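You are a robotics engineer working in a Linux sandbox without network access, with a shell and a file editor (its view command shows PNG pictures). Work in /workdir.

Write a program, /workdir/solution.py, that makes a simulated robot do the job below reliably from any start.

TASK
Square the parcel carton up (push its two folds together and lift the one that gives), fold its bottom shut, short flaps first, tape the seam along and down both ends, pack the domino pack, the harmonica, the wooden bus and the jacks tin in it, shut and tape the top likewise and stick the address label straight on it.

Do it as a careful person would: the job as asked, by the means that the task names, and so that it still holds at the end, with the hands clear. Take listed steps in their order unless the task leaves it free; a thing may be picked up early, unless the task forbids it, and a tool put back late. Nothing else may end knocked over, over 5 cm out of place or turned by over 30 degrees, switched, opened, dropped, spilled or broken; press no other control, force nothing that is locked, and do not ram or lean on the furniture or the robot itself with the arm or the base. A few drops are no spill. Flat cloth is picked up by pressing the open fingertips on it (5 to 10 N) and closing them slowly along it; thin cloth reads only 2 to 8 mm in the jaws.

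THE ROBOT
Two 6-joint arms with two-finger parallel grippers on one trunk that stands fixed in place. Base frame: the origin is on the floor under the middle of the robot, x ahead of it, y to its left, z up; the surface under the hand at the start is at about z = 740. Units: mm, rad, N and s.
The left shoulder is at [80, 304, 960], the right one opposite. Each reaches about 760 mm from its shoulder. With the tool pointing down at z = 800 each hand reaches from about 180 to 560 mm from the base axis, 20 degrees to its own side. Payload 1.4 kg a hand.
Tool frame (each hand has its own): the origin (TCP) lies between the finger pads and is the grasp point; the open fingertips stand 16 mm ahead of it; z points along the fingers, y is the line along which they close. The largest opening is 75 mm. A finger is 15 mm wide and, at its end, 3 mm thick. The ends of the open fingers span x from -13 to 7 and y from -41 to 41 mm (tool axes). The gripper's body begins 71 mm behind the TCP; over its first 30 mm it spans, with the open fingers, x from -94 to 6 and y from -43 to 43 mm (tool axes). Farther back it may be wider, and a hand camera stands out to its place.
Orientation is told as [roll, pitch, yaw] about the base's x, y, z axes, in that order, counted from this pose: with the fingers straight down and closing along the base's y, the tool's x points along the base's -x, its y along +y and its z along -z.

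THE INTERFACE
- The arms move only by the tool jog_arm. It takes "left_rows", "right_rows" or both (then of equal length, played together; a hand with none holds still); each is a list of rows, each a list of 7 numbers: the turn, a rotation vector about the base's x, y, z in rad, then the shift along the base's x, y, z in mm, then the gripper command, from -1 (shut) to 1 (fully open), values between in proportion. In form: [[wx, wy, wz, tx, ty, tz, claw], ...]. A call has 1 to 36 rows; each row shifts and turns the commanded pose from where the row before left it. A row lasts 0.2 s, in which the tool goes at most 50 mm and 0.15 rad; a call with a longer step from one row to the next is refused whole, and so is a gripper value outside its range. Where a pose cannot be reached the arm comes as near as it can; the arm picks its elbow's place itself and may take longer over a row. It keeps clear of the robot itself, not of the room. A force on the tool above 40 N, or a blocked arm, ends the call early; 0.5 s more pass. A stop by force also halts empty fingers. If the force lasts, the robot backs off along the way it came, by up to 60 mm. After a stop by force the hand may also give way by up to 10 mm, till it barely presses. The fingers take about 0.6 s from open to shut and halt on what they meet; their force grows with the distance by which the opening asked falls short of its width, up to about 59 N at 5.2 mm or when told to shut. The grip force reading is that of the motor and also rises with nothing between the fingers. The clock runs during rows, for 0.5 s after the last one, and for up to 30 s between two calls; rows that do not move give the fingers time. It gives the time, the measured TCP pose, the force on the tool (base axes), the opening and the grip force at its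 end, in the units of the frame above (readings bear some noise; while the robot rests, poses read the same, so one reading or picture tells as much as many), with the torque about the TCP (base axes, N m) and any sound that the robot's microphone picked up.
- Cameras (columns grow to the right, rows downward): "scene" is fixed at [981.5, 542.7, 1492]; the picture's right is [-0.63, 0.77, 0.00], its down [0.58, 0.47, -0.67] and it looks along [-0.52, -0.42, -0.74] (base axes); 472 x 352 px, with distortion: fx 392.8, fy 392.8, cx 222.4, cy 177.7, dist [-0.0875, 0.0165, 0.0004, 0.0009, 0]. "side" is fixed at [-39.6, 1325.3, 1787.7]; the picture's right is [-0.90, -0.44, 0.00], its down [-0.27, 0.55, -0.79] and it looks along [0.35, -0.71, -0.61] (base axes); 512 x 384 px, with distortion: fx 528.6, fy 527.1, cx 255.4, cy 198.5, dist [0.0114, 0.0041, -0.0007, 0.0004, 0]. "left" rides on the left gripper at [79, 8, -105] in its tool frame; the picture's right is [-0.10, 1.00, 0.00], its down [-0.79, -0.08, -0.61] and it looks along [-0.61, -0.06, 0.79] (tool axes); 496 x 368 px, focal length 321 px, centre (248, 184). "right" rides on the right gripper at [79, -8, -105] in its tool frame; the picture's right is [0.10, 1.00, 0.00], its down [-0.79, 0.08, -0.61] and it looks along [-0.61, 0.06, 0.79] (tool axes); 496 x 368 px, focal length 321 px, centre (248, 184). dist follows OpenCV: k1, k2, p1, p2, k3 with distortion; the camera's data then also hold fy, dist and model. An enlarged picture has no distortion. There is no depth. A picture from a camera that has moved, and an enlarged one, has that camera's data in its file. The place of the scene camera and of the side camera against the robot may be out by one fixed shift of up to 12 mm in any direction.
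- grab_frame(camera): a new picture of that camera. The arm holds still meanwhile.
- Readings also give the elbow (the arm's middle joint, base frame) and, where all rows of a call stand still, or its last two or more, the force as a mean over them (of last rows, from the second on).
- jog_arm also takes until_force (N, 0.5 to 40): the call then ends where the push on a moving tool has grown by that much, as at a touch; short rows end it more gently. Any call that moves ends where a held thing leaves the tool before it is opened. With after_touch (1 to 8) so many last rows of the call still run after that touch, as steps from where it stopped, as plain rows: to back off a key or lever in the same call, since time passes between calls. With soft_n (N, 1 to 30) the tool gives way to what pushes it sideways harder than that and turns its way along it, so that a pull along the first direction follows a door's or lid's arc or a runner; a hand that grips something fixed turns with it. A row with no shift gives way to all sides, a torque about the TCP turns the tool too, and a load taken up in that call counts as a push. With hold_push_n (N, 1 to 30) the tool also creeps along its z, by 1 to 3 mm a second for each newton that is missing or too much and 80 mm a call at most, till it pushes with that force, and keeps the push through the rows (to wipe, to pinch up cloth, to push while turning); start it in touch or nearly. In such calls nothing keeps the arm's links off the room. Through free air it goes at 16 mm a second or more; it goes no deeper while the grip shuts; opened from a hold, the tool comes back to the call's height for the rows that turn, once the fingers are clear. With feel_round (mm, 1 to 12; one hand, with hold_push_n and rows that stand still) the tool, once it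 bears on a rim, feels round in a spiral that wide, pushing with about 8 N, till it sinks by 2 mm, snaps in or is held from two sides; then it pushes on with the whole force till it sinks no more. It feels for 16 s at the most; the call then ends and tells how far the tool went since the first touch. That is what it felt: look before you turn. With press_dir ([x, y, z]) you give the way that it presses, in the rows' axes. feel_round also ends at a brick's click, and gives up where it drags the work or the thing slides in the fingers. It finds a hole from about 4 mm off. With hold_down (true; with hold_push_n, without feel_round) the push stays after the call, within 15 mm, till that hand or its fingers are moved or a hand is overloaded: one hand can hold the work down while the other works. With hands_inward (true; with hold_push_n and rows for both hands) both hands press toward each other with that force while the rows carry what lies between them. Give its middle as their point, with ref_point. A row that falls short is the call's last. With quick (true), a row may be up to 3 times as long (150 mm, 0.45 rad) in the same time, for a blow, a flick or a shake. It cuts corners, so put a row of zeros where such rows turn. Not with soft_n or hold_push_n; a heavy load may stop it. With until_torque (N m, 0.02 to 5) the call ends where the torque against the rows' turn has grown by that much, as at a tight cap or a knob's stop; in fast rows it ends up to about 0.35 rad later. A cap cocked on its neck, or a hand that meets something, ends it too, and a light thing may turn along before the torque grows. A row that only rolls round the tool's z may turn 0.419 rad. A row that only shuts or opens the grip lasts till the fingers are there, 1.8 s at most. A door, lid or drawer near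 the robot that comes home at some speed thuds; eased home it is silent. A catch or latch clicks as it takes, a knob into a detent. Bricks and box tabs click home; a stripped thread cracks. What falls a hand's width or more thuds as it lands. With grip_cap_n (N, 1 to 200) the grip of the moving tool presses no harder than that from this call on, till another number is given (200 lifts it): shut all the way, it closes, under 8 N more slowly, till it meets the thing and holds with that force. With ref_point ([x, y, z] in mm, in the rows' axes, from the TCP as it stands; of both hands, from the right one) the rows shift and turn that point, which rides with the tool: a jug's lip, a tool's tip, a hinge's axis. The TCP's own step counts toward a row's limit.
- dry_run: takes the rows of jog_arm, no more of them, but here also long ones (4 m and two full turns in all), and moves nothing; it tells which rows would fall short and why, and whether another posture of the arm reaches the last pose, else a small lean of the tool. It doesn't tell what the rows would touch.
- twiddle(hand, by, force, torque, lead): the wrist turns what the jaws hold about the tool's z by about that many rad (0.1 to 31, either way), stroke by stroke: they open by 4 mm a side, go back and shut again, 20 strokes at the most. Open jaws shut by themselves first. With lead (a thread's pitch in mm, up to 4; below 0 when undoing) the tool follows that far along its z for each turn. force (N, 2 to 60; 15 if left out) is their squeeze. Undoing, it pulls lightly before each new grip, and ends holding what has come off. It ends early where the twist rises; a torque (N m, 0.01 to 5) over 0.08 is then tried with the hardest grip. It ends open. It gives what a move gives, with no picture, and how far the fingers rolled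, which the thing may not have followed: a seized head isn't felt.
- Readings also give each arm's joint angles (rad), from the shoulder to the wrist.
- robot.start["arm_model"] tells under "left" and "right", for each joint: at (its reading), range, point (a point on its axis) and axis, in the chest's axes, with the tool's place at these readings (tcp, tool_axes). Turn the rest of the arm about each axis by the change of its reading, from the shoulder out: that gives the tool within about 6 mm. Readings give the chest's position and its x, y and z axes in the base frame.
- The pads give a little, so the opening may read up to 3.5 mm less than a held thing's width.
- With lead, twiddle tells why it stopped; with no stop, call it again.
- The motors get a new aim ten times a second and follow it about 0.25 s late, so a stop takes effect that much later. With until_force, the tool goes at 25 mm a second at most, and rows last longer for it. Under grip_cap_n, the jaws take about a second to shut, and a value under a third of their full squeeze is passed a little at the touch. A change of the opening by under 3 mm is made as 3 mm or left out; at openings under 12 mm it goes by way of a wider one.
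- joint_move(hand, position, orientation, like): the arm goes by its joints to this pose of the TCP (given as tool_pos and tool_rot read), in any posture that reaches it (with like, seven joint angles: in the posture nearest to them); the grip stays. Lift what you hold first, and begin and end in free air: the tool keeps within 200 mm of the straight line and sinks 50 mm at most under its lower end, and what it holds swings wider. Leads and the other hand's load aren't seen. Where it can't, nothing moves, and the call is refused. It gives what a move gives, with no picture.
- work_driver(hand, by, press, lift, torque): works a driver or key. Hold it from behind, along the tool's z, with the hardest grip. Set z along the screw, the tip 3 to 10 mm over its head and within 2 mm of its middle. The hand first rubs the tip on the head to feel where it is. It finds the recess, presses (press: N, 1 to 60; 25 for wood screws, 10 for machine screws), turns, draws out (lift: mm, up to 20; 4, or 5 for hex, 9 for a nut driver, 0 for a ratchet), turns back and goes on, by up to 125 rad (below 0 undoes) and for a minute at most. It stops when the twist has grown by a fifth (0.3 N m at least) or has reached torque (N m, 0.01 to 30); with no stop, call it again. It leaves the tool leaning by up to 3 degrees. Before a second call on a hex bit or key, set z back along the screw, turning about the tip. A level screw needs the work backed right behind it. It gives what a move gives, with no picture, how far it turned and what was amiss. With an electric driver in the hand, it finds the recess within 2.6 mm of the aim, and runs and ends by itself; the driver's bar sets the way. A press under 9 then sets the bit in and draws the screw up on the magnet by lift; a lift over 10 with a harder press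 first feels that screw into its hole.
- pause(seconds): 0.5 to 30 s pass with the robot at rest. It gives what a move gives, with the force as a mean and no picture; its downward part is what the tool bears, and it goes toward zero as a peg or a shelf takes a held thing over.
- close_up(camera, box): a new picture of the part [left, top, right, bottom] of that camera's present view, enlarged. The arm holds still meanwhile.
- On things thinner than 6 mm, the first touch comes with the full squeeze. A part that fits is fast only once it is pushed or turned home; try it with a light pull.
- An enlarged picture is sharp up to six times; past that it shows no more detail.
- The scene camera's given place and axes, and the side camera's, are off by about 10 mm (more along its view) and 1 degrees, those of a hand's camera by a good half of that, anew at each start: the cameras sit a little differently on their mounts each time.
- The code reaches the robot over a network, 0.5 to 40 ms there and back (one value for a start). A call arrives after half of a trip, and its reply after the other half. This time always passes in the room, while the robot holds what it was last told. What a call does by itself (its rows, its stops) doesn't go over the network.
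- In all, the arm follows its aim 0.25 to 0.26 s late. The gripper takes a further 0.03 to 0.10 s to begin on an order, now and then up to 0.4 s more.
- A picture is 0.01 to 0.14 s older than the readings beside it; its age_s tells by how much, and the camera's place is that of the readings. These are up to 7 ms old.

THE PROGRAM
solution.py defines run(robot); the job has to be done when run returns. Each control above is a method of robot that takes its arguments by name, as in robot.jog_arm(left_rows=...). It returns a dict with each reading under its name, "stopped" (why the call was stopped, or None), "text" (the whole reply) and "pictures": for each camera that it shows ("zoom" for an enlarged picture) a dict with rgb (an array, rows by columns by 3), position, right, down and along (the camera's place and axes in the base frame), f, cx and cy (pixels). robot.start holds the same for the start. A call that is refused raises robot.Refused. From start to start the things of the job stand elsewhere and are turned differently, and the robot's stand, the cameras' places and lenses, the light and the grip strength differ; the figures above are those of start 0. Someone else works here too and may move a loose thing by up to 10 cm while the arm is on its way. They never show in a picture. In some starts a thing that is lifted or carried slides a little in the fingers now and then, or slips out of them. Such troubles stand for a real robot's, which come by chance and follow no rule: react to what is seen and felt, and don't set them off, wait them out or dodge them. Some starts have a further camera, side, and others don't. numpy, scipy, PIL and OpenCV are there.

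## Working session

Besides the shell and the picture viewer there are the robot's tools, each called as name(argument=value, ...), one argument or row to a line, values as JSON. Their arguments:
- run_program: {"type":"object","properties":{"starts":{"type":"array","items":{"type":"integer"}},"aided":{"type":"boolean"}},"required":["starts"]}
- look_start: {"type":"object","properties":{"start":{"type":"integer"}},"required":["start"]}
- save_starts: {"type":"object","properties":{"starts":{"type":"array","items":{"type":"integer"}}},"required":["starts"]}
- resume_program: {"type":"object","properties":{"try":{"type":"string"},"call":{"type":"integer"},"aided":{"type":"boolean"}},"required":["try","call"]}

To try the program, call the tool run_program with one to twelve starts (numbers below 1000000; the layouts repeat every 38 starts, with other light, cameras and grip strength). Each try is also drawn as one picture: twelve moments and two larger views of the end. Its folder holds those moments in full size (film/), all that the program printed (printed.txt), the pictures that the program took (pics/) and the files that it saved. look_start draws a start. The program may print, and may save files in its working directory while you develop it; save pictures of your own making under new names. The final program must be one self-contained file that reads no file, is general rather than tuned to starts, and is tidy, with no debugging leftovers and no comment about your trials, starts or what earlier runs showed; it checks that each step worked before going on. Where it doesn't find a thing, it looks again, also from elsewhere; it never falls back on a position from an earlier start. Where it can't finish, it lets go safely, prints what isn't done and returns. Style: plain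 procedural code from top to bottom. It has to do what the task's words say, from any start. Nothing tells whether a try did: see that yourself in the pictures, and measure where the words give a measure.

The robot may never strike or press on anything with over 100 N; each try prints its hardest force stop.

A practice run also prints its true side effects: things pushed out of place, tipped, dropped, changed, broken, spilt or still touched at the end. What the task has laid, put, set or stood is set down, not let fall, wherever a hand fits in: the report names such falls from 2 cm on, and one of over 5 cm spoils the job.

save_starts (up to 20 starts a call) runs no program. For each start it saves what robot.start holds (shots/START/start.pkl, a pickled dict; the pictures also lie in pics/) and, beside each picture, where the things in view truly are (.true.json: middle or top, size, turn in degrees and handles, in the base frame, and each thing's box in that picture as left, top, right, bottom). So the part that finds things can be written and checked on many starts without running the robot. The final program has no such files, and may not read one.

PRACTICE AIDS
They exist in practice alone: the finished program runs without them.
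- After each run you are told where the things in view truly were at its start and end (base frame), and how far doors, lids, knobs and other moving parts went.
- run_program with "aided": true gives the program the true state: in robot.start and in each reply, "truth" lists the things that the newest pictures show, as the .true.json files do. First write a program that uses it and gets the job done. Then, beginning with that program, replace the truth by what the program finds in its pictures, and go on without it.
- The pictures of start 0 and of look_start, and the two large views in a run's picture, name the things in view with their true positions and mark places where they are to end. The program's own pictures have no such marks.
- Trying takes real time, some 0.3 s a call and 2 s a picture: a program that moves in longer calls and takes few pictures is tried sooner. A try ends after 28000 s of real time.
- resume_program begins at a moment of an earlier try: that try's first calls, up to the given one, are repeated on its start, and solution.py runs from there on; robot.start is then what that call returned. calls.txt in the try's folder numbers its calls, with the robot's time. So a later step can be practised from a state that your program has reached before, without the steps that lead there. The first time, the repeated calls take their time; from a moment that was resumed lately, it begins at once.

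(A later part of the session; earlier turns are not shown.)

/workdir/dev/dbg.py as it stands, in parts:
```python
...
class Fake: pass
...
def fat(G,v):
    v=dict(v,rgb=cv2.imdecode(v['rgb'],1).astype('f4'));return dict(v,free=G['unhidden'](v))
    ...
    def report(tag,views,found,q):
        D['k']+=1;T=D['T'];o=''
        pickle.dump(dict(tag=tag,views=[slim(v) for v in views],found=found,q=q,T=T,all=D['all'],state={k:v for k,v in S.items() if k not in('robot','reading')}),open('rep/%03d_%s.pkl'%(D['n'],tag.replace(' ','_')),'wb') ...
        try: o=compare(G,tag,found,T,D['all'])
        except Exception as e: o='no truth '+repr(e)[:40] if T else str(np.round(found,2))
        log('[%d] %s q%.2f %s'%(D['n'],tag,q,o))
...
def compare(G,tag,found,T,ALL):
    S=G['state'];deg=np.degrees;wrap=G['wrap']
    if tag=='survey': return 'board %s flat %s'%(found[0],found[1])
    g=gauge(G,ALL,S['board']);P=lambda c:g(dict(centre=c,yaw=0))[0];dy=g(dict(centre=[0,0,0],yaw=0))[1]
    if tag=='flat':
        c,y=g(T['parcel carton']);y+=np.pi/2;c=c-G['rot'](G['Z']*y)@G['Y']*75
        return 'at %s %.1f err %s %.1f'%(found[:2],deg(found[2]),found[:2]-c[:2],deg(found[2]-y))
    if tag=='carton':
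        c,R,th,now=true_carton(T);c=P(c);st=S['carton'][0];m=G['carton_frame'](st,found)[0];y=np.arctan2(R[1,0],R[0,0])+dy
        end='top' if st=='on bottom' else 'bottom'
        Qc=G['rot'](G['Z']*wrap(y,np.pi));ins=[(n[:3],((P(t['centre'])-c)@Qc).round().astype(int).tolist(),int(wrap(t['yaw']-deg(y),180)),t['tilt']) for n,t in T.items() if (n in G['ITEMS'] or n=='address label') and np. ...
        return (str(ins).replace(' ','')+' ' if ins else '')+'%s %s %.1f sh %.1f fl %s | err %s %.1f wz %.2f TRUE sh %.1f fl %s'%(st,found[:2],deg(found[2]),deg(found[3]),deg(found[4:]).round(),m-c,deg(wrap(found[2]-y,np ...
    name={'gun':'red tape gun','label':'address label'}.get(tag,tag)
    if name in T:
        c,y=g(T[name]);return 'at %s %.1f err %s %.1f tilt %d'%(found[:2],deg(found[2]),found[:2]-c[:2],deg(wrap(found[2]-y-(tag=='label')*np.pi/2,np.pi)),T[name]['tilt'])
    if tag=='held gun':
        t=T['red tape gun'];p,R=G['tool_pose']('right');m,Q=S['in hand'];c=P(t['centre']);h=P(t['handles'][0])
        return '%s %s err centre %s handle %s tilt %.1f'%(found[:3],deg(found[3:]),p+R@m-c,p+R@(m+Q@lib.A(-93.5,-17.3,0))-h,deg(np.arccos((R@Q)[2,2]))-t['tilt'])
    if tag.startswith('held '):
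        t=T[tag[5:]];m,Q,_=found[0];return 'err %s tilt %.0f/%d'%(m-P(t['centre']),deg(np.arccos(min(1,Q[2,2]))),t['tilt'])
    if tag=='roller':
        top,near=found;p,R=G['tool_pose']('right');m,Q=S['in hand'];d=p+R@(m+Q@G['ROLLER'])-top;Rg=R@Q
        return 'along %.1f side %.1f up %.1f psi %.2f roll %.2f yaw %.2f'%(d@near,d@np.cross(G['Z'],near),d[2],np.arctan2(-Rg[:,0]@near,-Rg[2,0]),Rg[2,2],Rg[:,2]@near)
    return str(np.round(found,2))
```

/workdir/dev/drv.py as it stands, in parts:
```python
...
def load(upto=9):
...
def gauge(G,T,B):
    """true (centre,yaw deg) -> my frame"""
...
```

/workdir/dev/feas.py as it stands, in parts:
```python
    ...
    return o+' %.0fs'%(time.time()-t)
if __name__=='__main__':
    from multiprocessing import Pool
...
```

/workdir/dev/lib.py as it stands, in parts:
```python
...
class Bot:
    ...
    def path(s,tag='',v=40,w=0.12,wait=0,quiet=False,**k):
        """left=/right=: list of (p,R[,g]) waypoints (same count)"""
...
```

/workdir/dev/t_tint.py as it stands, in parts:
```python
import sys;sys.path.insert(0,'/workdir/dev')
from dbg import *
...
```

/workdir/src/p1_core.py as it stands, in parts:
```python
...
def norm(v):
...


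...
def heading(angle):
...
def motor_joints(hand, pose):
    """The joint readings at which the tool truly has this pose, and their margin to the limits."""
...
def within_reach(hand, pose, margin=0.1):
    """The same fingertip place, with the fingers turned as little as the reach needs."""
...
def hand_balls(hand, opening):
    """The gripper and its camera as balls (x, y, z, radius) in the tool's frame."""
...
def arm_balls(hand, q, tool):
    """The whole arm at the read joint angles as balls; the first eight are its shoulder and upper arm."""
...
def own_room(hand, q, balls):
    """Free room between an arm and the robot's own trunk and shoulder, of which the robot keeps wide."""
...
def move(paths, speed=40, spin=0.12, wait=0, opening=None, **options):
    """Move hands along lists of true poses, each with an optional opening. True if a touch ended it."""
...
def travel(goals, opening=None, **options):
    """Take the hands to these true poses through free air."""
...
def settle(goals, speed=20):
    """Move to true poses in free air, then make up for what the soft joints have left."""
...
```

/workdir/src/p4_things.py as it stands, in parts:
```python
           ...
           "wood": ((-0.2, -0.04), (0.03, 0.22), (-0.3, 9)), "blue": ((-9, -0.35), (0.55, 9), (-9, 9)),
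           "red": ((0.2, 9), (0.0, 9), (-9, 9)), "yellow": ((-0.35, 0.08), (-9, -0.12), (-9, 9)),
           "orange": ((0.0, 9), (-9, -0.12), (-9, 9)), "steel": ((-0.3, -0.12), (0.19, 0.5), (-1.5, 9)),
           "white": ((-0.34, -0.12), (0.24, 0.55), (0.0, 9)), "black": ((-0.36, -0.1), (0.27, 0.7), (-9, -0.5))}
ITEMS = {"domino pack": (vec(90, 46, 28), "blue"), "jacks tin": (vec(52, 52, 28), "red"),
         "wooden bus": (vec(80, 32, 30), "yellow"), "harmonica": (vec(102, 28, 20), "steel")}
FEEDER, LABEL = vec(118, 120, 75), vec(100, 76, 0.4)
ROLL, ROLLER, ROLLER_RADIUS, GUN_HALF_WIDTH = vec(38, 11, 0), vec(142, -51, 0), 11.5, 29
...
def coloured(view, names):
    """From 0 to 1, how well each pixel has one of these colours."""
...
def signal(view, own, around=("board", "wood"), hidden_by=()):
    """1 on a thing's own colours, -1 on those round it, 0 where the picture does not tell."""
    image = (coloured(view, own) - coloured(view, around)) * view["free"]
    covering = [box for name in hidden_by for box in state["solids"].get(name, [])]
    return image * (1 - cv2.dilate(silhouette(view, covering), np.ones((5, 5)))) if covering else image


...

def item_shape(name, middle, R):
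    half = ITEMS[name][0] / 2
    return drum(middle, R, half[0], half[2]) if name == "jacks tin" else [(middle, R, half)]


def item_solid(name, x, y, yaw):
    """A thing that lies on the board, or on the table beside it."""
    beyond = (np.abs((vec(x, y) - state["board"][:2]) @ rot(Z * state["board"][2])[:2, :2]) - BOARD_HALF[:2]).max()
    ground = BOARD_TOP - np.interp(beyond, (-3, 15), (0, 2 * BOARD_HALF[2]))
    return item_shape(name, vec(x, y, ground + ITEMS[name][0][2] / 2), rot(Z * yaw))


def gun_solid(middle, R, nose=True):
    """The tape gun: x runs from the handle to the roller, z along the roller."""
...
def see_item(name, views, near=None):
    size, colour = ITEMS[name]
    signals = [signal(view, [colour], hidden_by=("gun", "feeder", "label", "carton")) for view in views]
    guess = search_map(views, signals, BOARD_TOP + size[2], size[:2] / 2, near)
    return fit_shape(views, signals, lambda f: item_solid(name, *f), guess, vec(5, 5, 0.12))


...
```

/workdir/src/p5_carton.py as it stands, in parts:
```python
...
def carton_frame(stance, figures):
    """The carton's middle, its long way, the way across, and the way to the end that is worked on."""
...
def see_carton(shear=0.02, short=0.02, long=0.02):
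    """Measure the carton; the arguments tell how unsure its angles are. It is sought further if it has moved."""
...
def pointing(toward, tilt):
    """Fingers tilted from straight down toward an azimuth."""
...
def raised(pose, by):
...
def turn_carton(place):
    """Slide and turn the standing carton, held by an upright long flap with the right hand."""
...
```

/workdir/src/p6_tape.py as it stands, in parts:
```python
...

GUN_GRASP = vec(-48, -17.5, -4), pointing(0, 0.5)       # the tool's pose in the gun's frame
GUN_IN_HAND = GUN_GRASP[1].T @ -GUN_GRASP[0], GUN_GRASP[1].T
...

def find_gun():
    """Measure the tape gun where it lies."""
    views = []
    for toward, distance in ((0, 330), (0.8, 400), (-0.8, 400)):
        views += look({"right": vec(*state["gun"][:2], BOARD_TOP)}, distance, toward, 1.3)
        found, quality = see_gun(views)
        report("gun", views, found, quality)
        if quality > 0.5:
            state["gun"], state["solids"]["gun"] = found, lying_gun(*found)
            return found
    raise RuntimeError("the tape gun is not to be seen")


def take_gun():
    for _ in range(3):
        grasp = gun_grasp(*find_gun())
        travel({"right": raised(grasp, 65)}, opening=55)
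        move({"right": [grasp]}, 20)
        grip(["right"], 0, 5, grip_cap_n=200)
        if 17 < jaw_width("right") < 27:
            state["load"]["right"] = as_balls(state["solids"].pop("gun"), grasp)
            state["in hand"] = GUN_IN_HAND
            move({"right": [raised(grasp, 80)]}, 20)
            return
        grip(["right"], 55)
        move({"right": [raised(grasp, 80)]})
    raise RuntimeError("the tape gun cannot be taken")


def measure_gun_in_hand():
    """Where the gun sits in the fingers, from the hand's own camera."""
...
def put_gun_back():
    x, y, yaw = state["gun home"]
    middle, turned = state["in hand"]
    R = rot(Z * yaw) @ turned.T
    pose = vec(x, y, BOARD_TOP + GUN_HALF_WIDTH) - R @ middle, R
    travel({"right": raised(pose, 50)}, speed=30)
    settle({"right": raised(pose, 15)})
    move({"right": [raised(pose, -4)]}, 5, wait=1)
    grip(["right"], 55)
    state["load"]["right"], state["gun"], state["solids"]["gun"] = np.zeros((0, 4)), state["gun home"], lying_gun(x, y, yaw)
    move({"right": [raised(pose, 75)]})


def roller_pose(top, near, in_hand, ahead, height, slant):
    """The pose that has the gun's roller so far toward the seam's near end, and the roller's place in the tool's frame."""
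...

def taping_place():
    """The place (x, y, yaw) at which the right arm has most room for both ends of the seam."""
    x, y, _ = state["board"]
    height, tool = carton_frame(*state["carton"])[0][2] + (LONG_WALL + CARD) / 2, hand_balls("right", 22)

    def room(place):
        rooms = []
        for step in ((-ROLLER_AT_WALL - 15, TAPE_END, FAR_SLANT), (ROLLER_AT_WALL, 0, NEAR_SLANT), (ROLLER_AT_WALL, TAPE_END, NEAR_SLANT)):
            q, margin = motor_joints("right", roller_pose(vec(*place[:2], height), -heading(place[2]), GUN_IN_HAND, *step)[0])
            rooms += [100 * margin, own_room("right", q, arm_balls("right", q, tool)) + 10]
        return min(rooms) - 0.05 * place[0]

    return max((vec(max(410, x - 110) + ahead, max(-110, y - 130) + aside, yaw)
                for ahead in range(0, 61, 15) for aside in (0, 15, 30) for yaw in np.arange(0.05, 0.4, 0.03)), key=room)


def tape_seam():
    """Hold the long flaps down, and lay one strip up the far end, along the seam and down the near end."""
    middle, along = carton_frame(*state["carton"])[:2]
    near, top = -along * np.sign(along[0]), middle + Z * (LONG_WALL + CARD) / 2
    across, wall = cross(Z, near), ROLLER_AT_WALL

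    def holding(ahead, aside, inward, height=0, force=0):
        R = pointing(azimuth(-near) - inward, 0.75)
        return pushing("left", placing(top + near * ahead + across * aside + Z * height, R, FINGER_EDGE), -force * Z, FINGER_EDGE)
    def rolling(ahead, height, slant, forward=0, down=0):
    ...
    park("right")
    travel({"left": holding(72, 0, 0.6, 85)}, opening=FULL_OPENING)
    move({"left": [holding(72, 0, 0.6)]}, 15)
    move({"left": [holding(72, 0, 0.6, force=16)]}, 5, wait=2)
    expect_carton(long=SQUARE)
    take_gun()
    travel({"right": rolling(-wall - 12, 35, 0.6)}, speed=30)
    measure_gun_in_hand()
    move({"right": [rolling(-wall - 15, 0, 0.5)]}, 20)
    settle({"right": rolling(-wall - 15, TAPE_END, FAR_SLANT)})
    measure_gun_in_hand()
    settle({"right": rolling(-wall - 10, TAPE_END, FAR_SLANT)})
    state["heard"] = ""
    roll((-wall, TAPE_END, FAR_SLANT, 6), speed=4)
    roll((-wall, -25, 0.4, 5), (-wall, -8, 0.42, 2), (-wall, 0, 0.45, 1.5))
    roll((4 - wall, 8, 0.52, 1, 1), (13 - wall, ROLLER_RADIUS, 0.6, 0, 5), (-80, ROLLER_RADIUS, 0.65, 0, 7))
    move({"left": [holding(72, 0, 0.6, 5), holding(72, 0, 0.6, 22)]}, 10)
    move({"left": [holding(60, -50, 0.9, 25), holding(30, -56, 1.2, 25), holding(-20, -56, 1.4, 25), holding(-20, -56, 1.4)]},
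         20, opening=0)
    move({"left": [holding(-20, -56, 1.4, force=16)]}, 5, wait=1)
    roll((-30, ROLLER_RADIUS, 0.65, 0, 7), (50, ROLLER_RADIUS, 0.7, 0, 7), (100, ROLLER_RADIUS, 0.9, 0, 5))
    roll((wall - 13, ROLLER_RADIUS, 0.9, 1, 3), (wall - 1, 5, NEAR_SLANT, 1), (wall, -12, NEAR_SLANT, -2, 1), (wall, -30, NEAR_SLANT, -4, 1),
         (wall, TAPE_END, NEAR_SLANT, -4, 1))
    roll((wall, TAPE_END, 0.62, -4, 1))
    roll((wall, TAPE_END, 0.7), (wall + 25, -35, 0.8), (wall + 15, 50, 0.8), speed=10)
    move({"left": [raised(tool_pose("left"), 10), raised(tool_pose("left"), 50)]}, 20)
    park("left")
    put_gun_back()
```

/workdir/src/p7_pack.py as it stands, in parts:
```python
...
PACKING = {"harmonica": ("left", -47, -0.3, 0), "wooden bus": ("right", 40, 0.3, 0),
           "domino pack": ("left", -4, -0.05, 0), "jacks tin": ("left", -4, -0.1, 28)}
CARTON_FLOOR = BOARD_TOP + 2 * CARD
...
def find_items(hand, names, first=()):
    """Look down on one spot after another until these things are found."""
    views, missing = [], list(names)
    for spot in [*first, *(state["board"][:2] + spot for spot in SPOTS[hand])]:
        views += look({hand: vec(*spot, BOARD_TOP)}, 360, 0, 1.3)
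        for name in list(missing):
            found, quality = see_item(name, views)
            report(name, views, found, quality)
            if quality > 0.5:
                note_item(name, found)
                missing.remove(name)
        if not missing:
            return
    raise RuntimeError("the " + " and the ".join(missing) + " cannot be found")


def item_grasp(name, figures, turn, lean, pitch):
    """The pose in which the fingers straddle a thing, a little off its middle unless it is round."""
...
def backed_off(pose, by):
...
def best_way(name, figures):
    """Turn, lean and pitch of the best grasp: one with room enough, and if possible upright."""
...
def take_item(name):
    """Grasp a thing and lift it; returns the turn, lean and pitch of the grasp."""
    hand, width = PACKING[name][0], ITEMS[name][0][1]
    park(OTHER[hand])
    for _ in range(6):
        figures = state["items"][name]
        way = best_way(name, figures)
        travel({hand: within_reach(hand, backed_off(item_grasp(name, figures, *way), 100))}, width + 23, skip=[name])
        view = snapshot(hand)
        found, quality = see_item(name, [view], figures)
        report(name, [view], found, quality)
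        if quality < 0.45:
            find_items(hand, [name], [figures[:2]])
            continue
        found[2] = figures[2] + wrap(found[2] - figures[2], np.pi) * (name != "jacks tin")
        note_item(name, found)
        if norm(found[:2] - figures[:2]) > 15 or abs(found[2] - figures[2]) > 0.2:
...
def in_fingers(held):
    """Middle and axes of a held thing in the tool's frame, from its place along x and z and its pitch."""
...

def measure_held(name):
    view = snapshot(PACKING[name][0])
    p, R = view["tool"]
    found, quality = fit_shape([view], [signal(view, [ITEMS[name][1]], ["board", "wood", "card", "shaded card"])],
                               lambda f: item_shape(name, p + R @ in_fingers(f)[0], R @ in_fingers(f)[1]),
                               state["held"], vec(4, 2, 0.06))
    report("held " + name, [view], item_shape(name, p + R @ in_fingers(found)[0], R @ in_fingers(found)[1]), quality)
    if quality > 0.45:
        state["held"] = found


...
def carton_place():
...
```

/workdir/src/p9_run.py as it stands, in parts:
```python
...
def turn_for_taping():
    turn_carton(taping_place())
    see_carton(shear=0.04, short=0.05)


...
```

```bash
cd /workdir; export OMP_NUM_THREADS=1
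python3 - <<'E'
f='/workdir/src/p6_tape.py';s=open(f).read()
a=s.index('GUN_GRASP =');b=s.index('def find_gun')
s=s[:a]+'''GUN_GRASP = vec(-48, -17.5, -4)         # the tool's place in the gun's frame
FINGER_EDGE = vec(6, 0, 16)
ROLLER_AT_WALL = HALF_LONG + CARD / 2 + ROLLER_RADIUS
FAR_SLANT, NEAR_SLANT, TAPE_END = 0.38, 0.88, -43


def gun_grasp(x, y, yaw):
    """The grasp on the lying gun's handle, tilted as far as the trunk allows, and the gun's pose in that hand."""
    Q = rot(Z * yaw)
    for tilt in np.arange(0.8, 0.34, -0.05):
        pose = vec(x, y, BOARD_TOP + GUN_HALF_WIDTH) + Q @ GUN_GRASP, Q @ pointing(0, tilt)
        q = motor_joints("right", pose)[0]
        if own_room("right", q, arm_balls("right", q, hand_balls("right", 55))) > -8:
            break
    return pose, (pointing(0, tilt).T @ -GUN_GRASP, pointing(0, tilt).T)


'''+s[b:]
s=s.replace('grasp = gun_grasp(*find_gun())','grasp, state["in hand"] = gun_grasp(*find_gun())').replace('''            state["in hand"] = GUN_IN_HAND
''','')
a=s.index('def taping_place');b=s.index('def tape_seam')
s=s[:a]+'''def room_to_tape(place, in_hand, doubt=0):
    """Above zero where the right arm gets to both ends of the seam, also if the carton is off this place by the doubt."""
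    if doubt:
        return min(room_to_tape(place + s * doubt * off, in_hand) for off in np.diag((1, 1, 0.006)) for s in (1, -1))
    top, rooms = vec(*place[:2], carton_frame(*state["carton"])[0][2] + (LONG_WALL + CARD) / 2), []
    for step in ((-ROLLER_AT_WALL - 12, TAPE_END, FAR_SLANT), (ROLLER_AT_WALL, 8, NEAR_SLANT), (ROLLER_AT_WALL, TAPE_END, NEAR_SLANT)):
        q, margin = motor_joints("right", roller_pose(top, -heading(place[2]), in_hand, *step)[0])
        rooms.append(100 * margin)
    return min(*rooms, own_room("right", q, arm_balls("right", q, hand_balls("right", 22))) + 10)


def taping_place(in_hand):
    x, y, _ = state["board"]
    places = [vec(max(400, x - 120) + ahead, max(-100, y - 125) + aside, yaw)
              for ahead in range(0, 61, 10) for aside in (0, 15, 30) for yaw in np.arange(0.05, 0.42, 0.05)]
    places.sort(key=lambda place: -room_to_tape(place, in_hand))
    return max(places[:60], key=lambda place: room_to_tape(place, in_hand, 12))


'''+s[b:]
s=s.replace('''    move({"right": [rolling(-wall - 15, 0, 0.5)]}, 20)
    settle({"right": rolling(-wall - 15, TAPE_END, FAR_SLANT)})
    measure_gun_in_hand()
    settle({"right": rolling(-wall - 10, TAPE_END, FAR_SLANT)})''','''    move({"right": [rolling(-wall - 12, 0, 0.5), rolling(-wall - 12, TAPE_END, FAR_SLANT)]}, 20)
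    measure_gun_in_hand()
    settle({"right": rolling(-wall - 9, TAPE_END, FAR_SLANT)})''')
s=s.replace('(100, ROLLER_RADIUS, 0.9, 0, 5))','(100, ROLLER_RADIUS, NEAR_SLANT, 0, 5))').replace('(wall - 13, ROLLER_RADIUS, 0.9, 1, 3)','(wall - 13, ROLLER_RADIUS, NEAR_SLANT, 1, 3)')
s=s.replace('''    move({"right": [raised(pose, 75)]})''','''    move({"right": [raised(pose, 75)]})''')
open(f,'w').write(s)

f='/workdir/src/p9_run.py';s=open(f).read()
s=s.replace('''    turn_carton(taping_place())
    see_carton(shear=0.04, short=0.05)
''','''    in_hand = gun_grasp(*state["gun"])[1]
    goal = aim = taping_place(in_hand)
    for _ in range(3):
        turn_carton(aim)
        see_carton(shear=0.04, short=0.05)
        report("taping room", [], goal * vec(1, 1, 100), room_to_tape(carton_place(), in_hand, 6))
        if room_to_tape(carton_place(), in_hand, 6) > 0:
            return
        aim = aim + np.clip(goal - carton_place(), vec(-10, -10, -0.06), vec(10, 10, 0.06)) / 2
''')
open(f,'w').write(s)

f='/workdir/src/p4_things.py';s=open(f).read()
s=s.replace('''"yellow": ((-0.35, 0.08), (-9, -0.12), (-9, 9)),''','''"yellow": ((-0.35, -0.03), (-9, -0.1), (-9, 9)),
           "lit yellow": ((-0.35, -0.17), (-9, 0.17), (0.25, 9)),''')
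s=s.replace('''ITEMS = {"domino pack": (vec(90, 46, 28), "blue"), "jacks tin": (vec(52, 52, 28), "red"),
         "wooden bus": (vec(80, 32, 30), "yellow"), "harmonica": (vec(102, 28, 20), "steel")}''','''# The things to pack: their size, the colours of their upper part, and that part's size.
ITEMS = {"domino pack": (vec(90, 46, 28), ["blue"], vec(90, 46, 28)), "jacks tin": (vec(52, 52, 28), ["red"], vec(52, 52, 28)),
         "wooden bus": (vec(80, 32, 30), ["yellow", "lit yellow"], vec(79, 25, 24)),
         "harmonica": (vec(102, 28, 20), ["steel"], vec(90, 25, 5))}''')
s=s.replace('''    image = (coloured(view, own) - coloured(view, around)) * view["free"]
''','''    inside = coloured(view, own)
    image = (inside - coloured(view, around) * (1 - inside)) * view["free"]
''')
s=s.replace('''def item_shape(name, middle, R):
    half = ITEMS[name][0] / 2
    return drum''','''def item_shape(name, middle, R, part=0):
    """A thing as a solid: all of it, or with part = 2 its coloured part."""
    half = ITEMS[name][part] / 2
    middle = middle + R[:, 2] * (ITEMS[name][0][2] / 2 - half[2])
    return drum''')
s=s.replace('def item_solid(name, x, y, yaw):','def item_solid(name, x, y, yaw, part=0):').replace('''/ 2), rot(Z * yaw))


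def gun_solid''','''/ 2), rot(Z * yaw), part)


def gun_solid''')
s=s.replace('''    size, colour = ITEMS[name]
    signals = [signal(view, [colour], hidden_by''','''    size, colours, seen = ITEMS[name]
    signals = [signal(view, colours, hidden_by''').replace('BOARD_TOP + size[2], size[:2] / 2, near)','BOARD_TOP + size[2], seen[:2] / 2, near)').replace('lambda f: item_solid(name, *f), guess','lambda f: item_solid(name, *f, 2), guess')
open(f,'w').write(s)

f='/workdir/src/p7_pack.py';s=open(f).read()
s=s.replace('''signal(view, [ITEMS[name][1]], ["board"''','''signal(view, ITEMS[name][1], ["board"''').replace('''R @ in_fingers(f)[1]),
''','''R @ in_fingers(f)[1], 2),
''')
s=s.replace('''        travel({hand: within_reach(hand, backed_off(item_grasp(name, figures, *way), 100))}, width + 23, skip=[name])''','''        p, R = item_grasp(name, figures, *way)
        travel({hand: within_reach(hand, (p + R @ vec(25, 0, -95), R))}, width + 23, skip=[name])''')
s=s.replace('''        figures = state["items"][name]
        way = best_way(name, figures)
''','''        figures = state["items"][name]
        way = best_way(name, figures)
''')
open(f,'w').write(s)
f='/workdir/dev/dbg.py';s=open(f).read()
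s=s.replace("""    if tag=='survey':""","""    if tag=='taping room': return str(found)
    if tag=='survey':""")
open(f,'w').write(s)
E
cat > dev/t_items.py <<'E'
"""refit all saved item reports with the present code: python t_items.py [run glob] [name part]"""
import sys;sys.path.insert(0,'/workdir/dev')
from dbg import *
G=load();S=G['state']
def job(f):
    R=pickle.load(open(f,'rb'));S.update(R['state']);t=R['tag'];n=t.replace('held ','')
    if n not in G['ITEMS'] or n not in R['T']: return
    V=[fat(G,v) for v in R['views']];out=[]
    if 'held' in t:
        G['snapshot']=lambda h:V[0];G['report']=lambda tag,v,fd,q:out.extend((fd,q));S['held']=G['vec'](8,14,0);G['measure_held'](n);fd,q=out
        e=(fd[0][0]-gauge(G,R['all'],S['board'])(R['T'][n])[0])@V[0]['tool'][1];a=0
    else:
        fd,q=G['see_item'](n,V);c,y=gauge(G,R['all'],S['board'])(R['T'][n]);e=(fd[:2]-c[:2])@G['rot'](G['Z']*y)[:2,:2];a=np.degrees(G['wrap'](fd[2]-y,np.pi))*(n!='jacks tin')
    return t,q,e,a,f[14:].split('/')[0].replace('start','')+':'+f.split('/')[-1][:3]
if __name__=='__main__':
    from multiprocessing import Pool
    F=[f for f in sorted(glob.glob(f'/workdir/runs/{sys.argv[1]}_*/rep/*.pkl')) if any(k.replace(' ','_') in f for k in G['ITEMS']) and (len(sys.argv)<3 or sys.argv[2] in f)]
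    O=[o for o in Pool(2).map(job,F) if o]
    for t in sorted({o[0] for o in O}):
        a=[o for o in O if o[0]==t];good=[o for o in a if np.linalg.norm(o[2])<20]
        print(t,len(a),'q min %.2f med %.2f'%(min(o[1] for o in good),np.median([o[1] for o in good])),'mean',np.mean([o[2] for o in good],0),'sd',np.std([o[2] for o in good],0),
              'odd:',*['%s q%.2f %s %.0f;'%(o[4],o[1],o[2].round(),o[3]) for o in a if (np.linalg.norm(o[2])>7 or abs(o[3])>4)==(o[1]>.45)][:8])
E
timeout 500 python3 dev/t_items.py 089
```

```text
domino pack 5 q min 0.68 med 0.70 mean [-1.5  0.8] sd [0.8 1.8] odd:
harmonica 15 q min 0.80 med 0.87 mean [-1.   2.4] sd [2.6 1.5] odd: 089_8:032 q0.92 [352.  47.] -17; 089_8:034 q0.90 [-8.  1.] -0;
held domino pack 1 q min 0.72 med 0.72 mean [-2.  -2.2  0.2] sd [0. 0. 0.] odd:
held harmonica 1 q min 0.69 med 0.69 mean [-3.5 -3.9  2.8] sd [0. 0. 0.] odd:
held jacks tin 1 q min 0.87 med 0.87 mean [-2.1 -3.2  0.6] sd [0. 0. 0.] odd:
held wooden bus 1 q min 0.18 med 0.18 mean [-4.1 -0.9 -0.8] sd [0. 0. 0.] odd: 089_34:234 q0.18 [-4. -1. -1.] 0;
jacks tin 8 q min 0.53 med 0.79 mean [0.4 2. ] sd [2.  1.9] odd:
wooden bus 11 q min 0.58 med 0.64 mean [-0.2  0.7] sd [1.3 2.2] odd:
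```

```bash
cd /workdir; ls; ls src dev tools; wc src/*
```

```text
dev
pics
runs
shots
solution.py
src
start0
tools
v
dev:
__pycache__
boxpnp.py
cache_0.pkl
cache_1.pkl
cache_14.pkl
cache_15.pkl
cache_19.pkl
cache_24.pkl
cache_33.pkl
cache_35.pkl
cache_36.pkl
cache_37.pkl
cache_7.pkl
cache_9.pkl
cal84.pkl
dbg.py
design.py
drv.py
feas.py
lib.py
mock.py
pack_study.py
poses30.pkl
poses4.pkl
st1.py
study_col.py
study_glob.py
study_joint.py
study_lib.py
study_pose.py
t_cal.py
t_cal2.py
t_cal3.py
t_col.py
t_core.py
t_find.py
t_item.py
t_items.py
t_ret.py
t_sig.py
t_tape.py
t_tint.py
vis.py

src:
p1_core.py
p2_camera.py
p3_calib.py
p4_things.py
p5_carton.py
p6_tape.py
p7_pack.py
p8_label.py
p9_run.py

tools:
film.py
grid.py
jerr.py
kin.py
last.sh
lg.py
mont.py
ov.py
plot.py
z.py
  465  2776 19484 src/p1_core.py
  176  1177  9067 src/p2_camera.py
  114   839  6335 src/p3_calib.py
  162  1147  8502 src/p4_things.py
  371  2542 18568 src/p5_carton.py
  147   881  7168 src/p6_tape.py
  185  1087  8599 src/p7_pack.py
   85   455  3730 src/p8_label.py
  139   528  5039 src/p9_run.py
 1844 11432 86492 total
```

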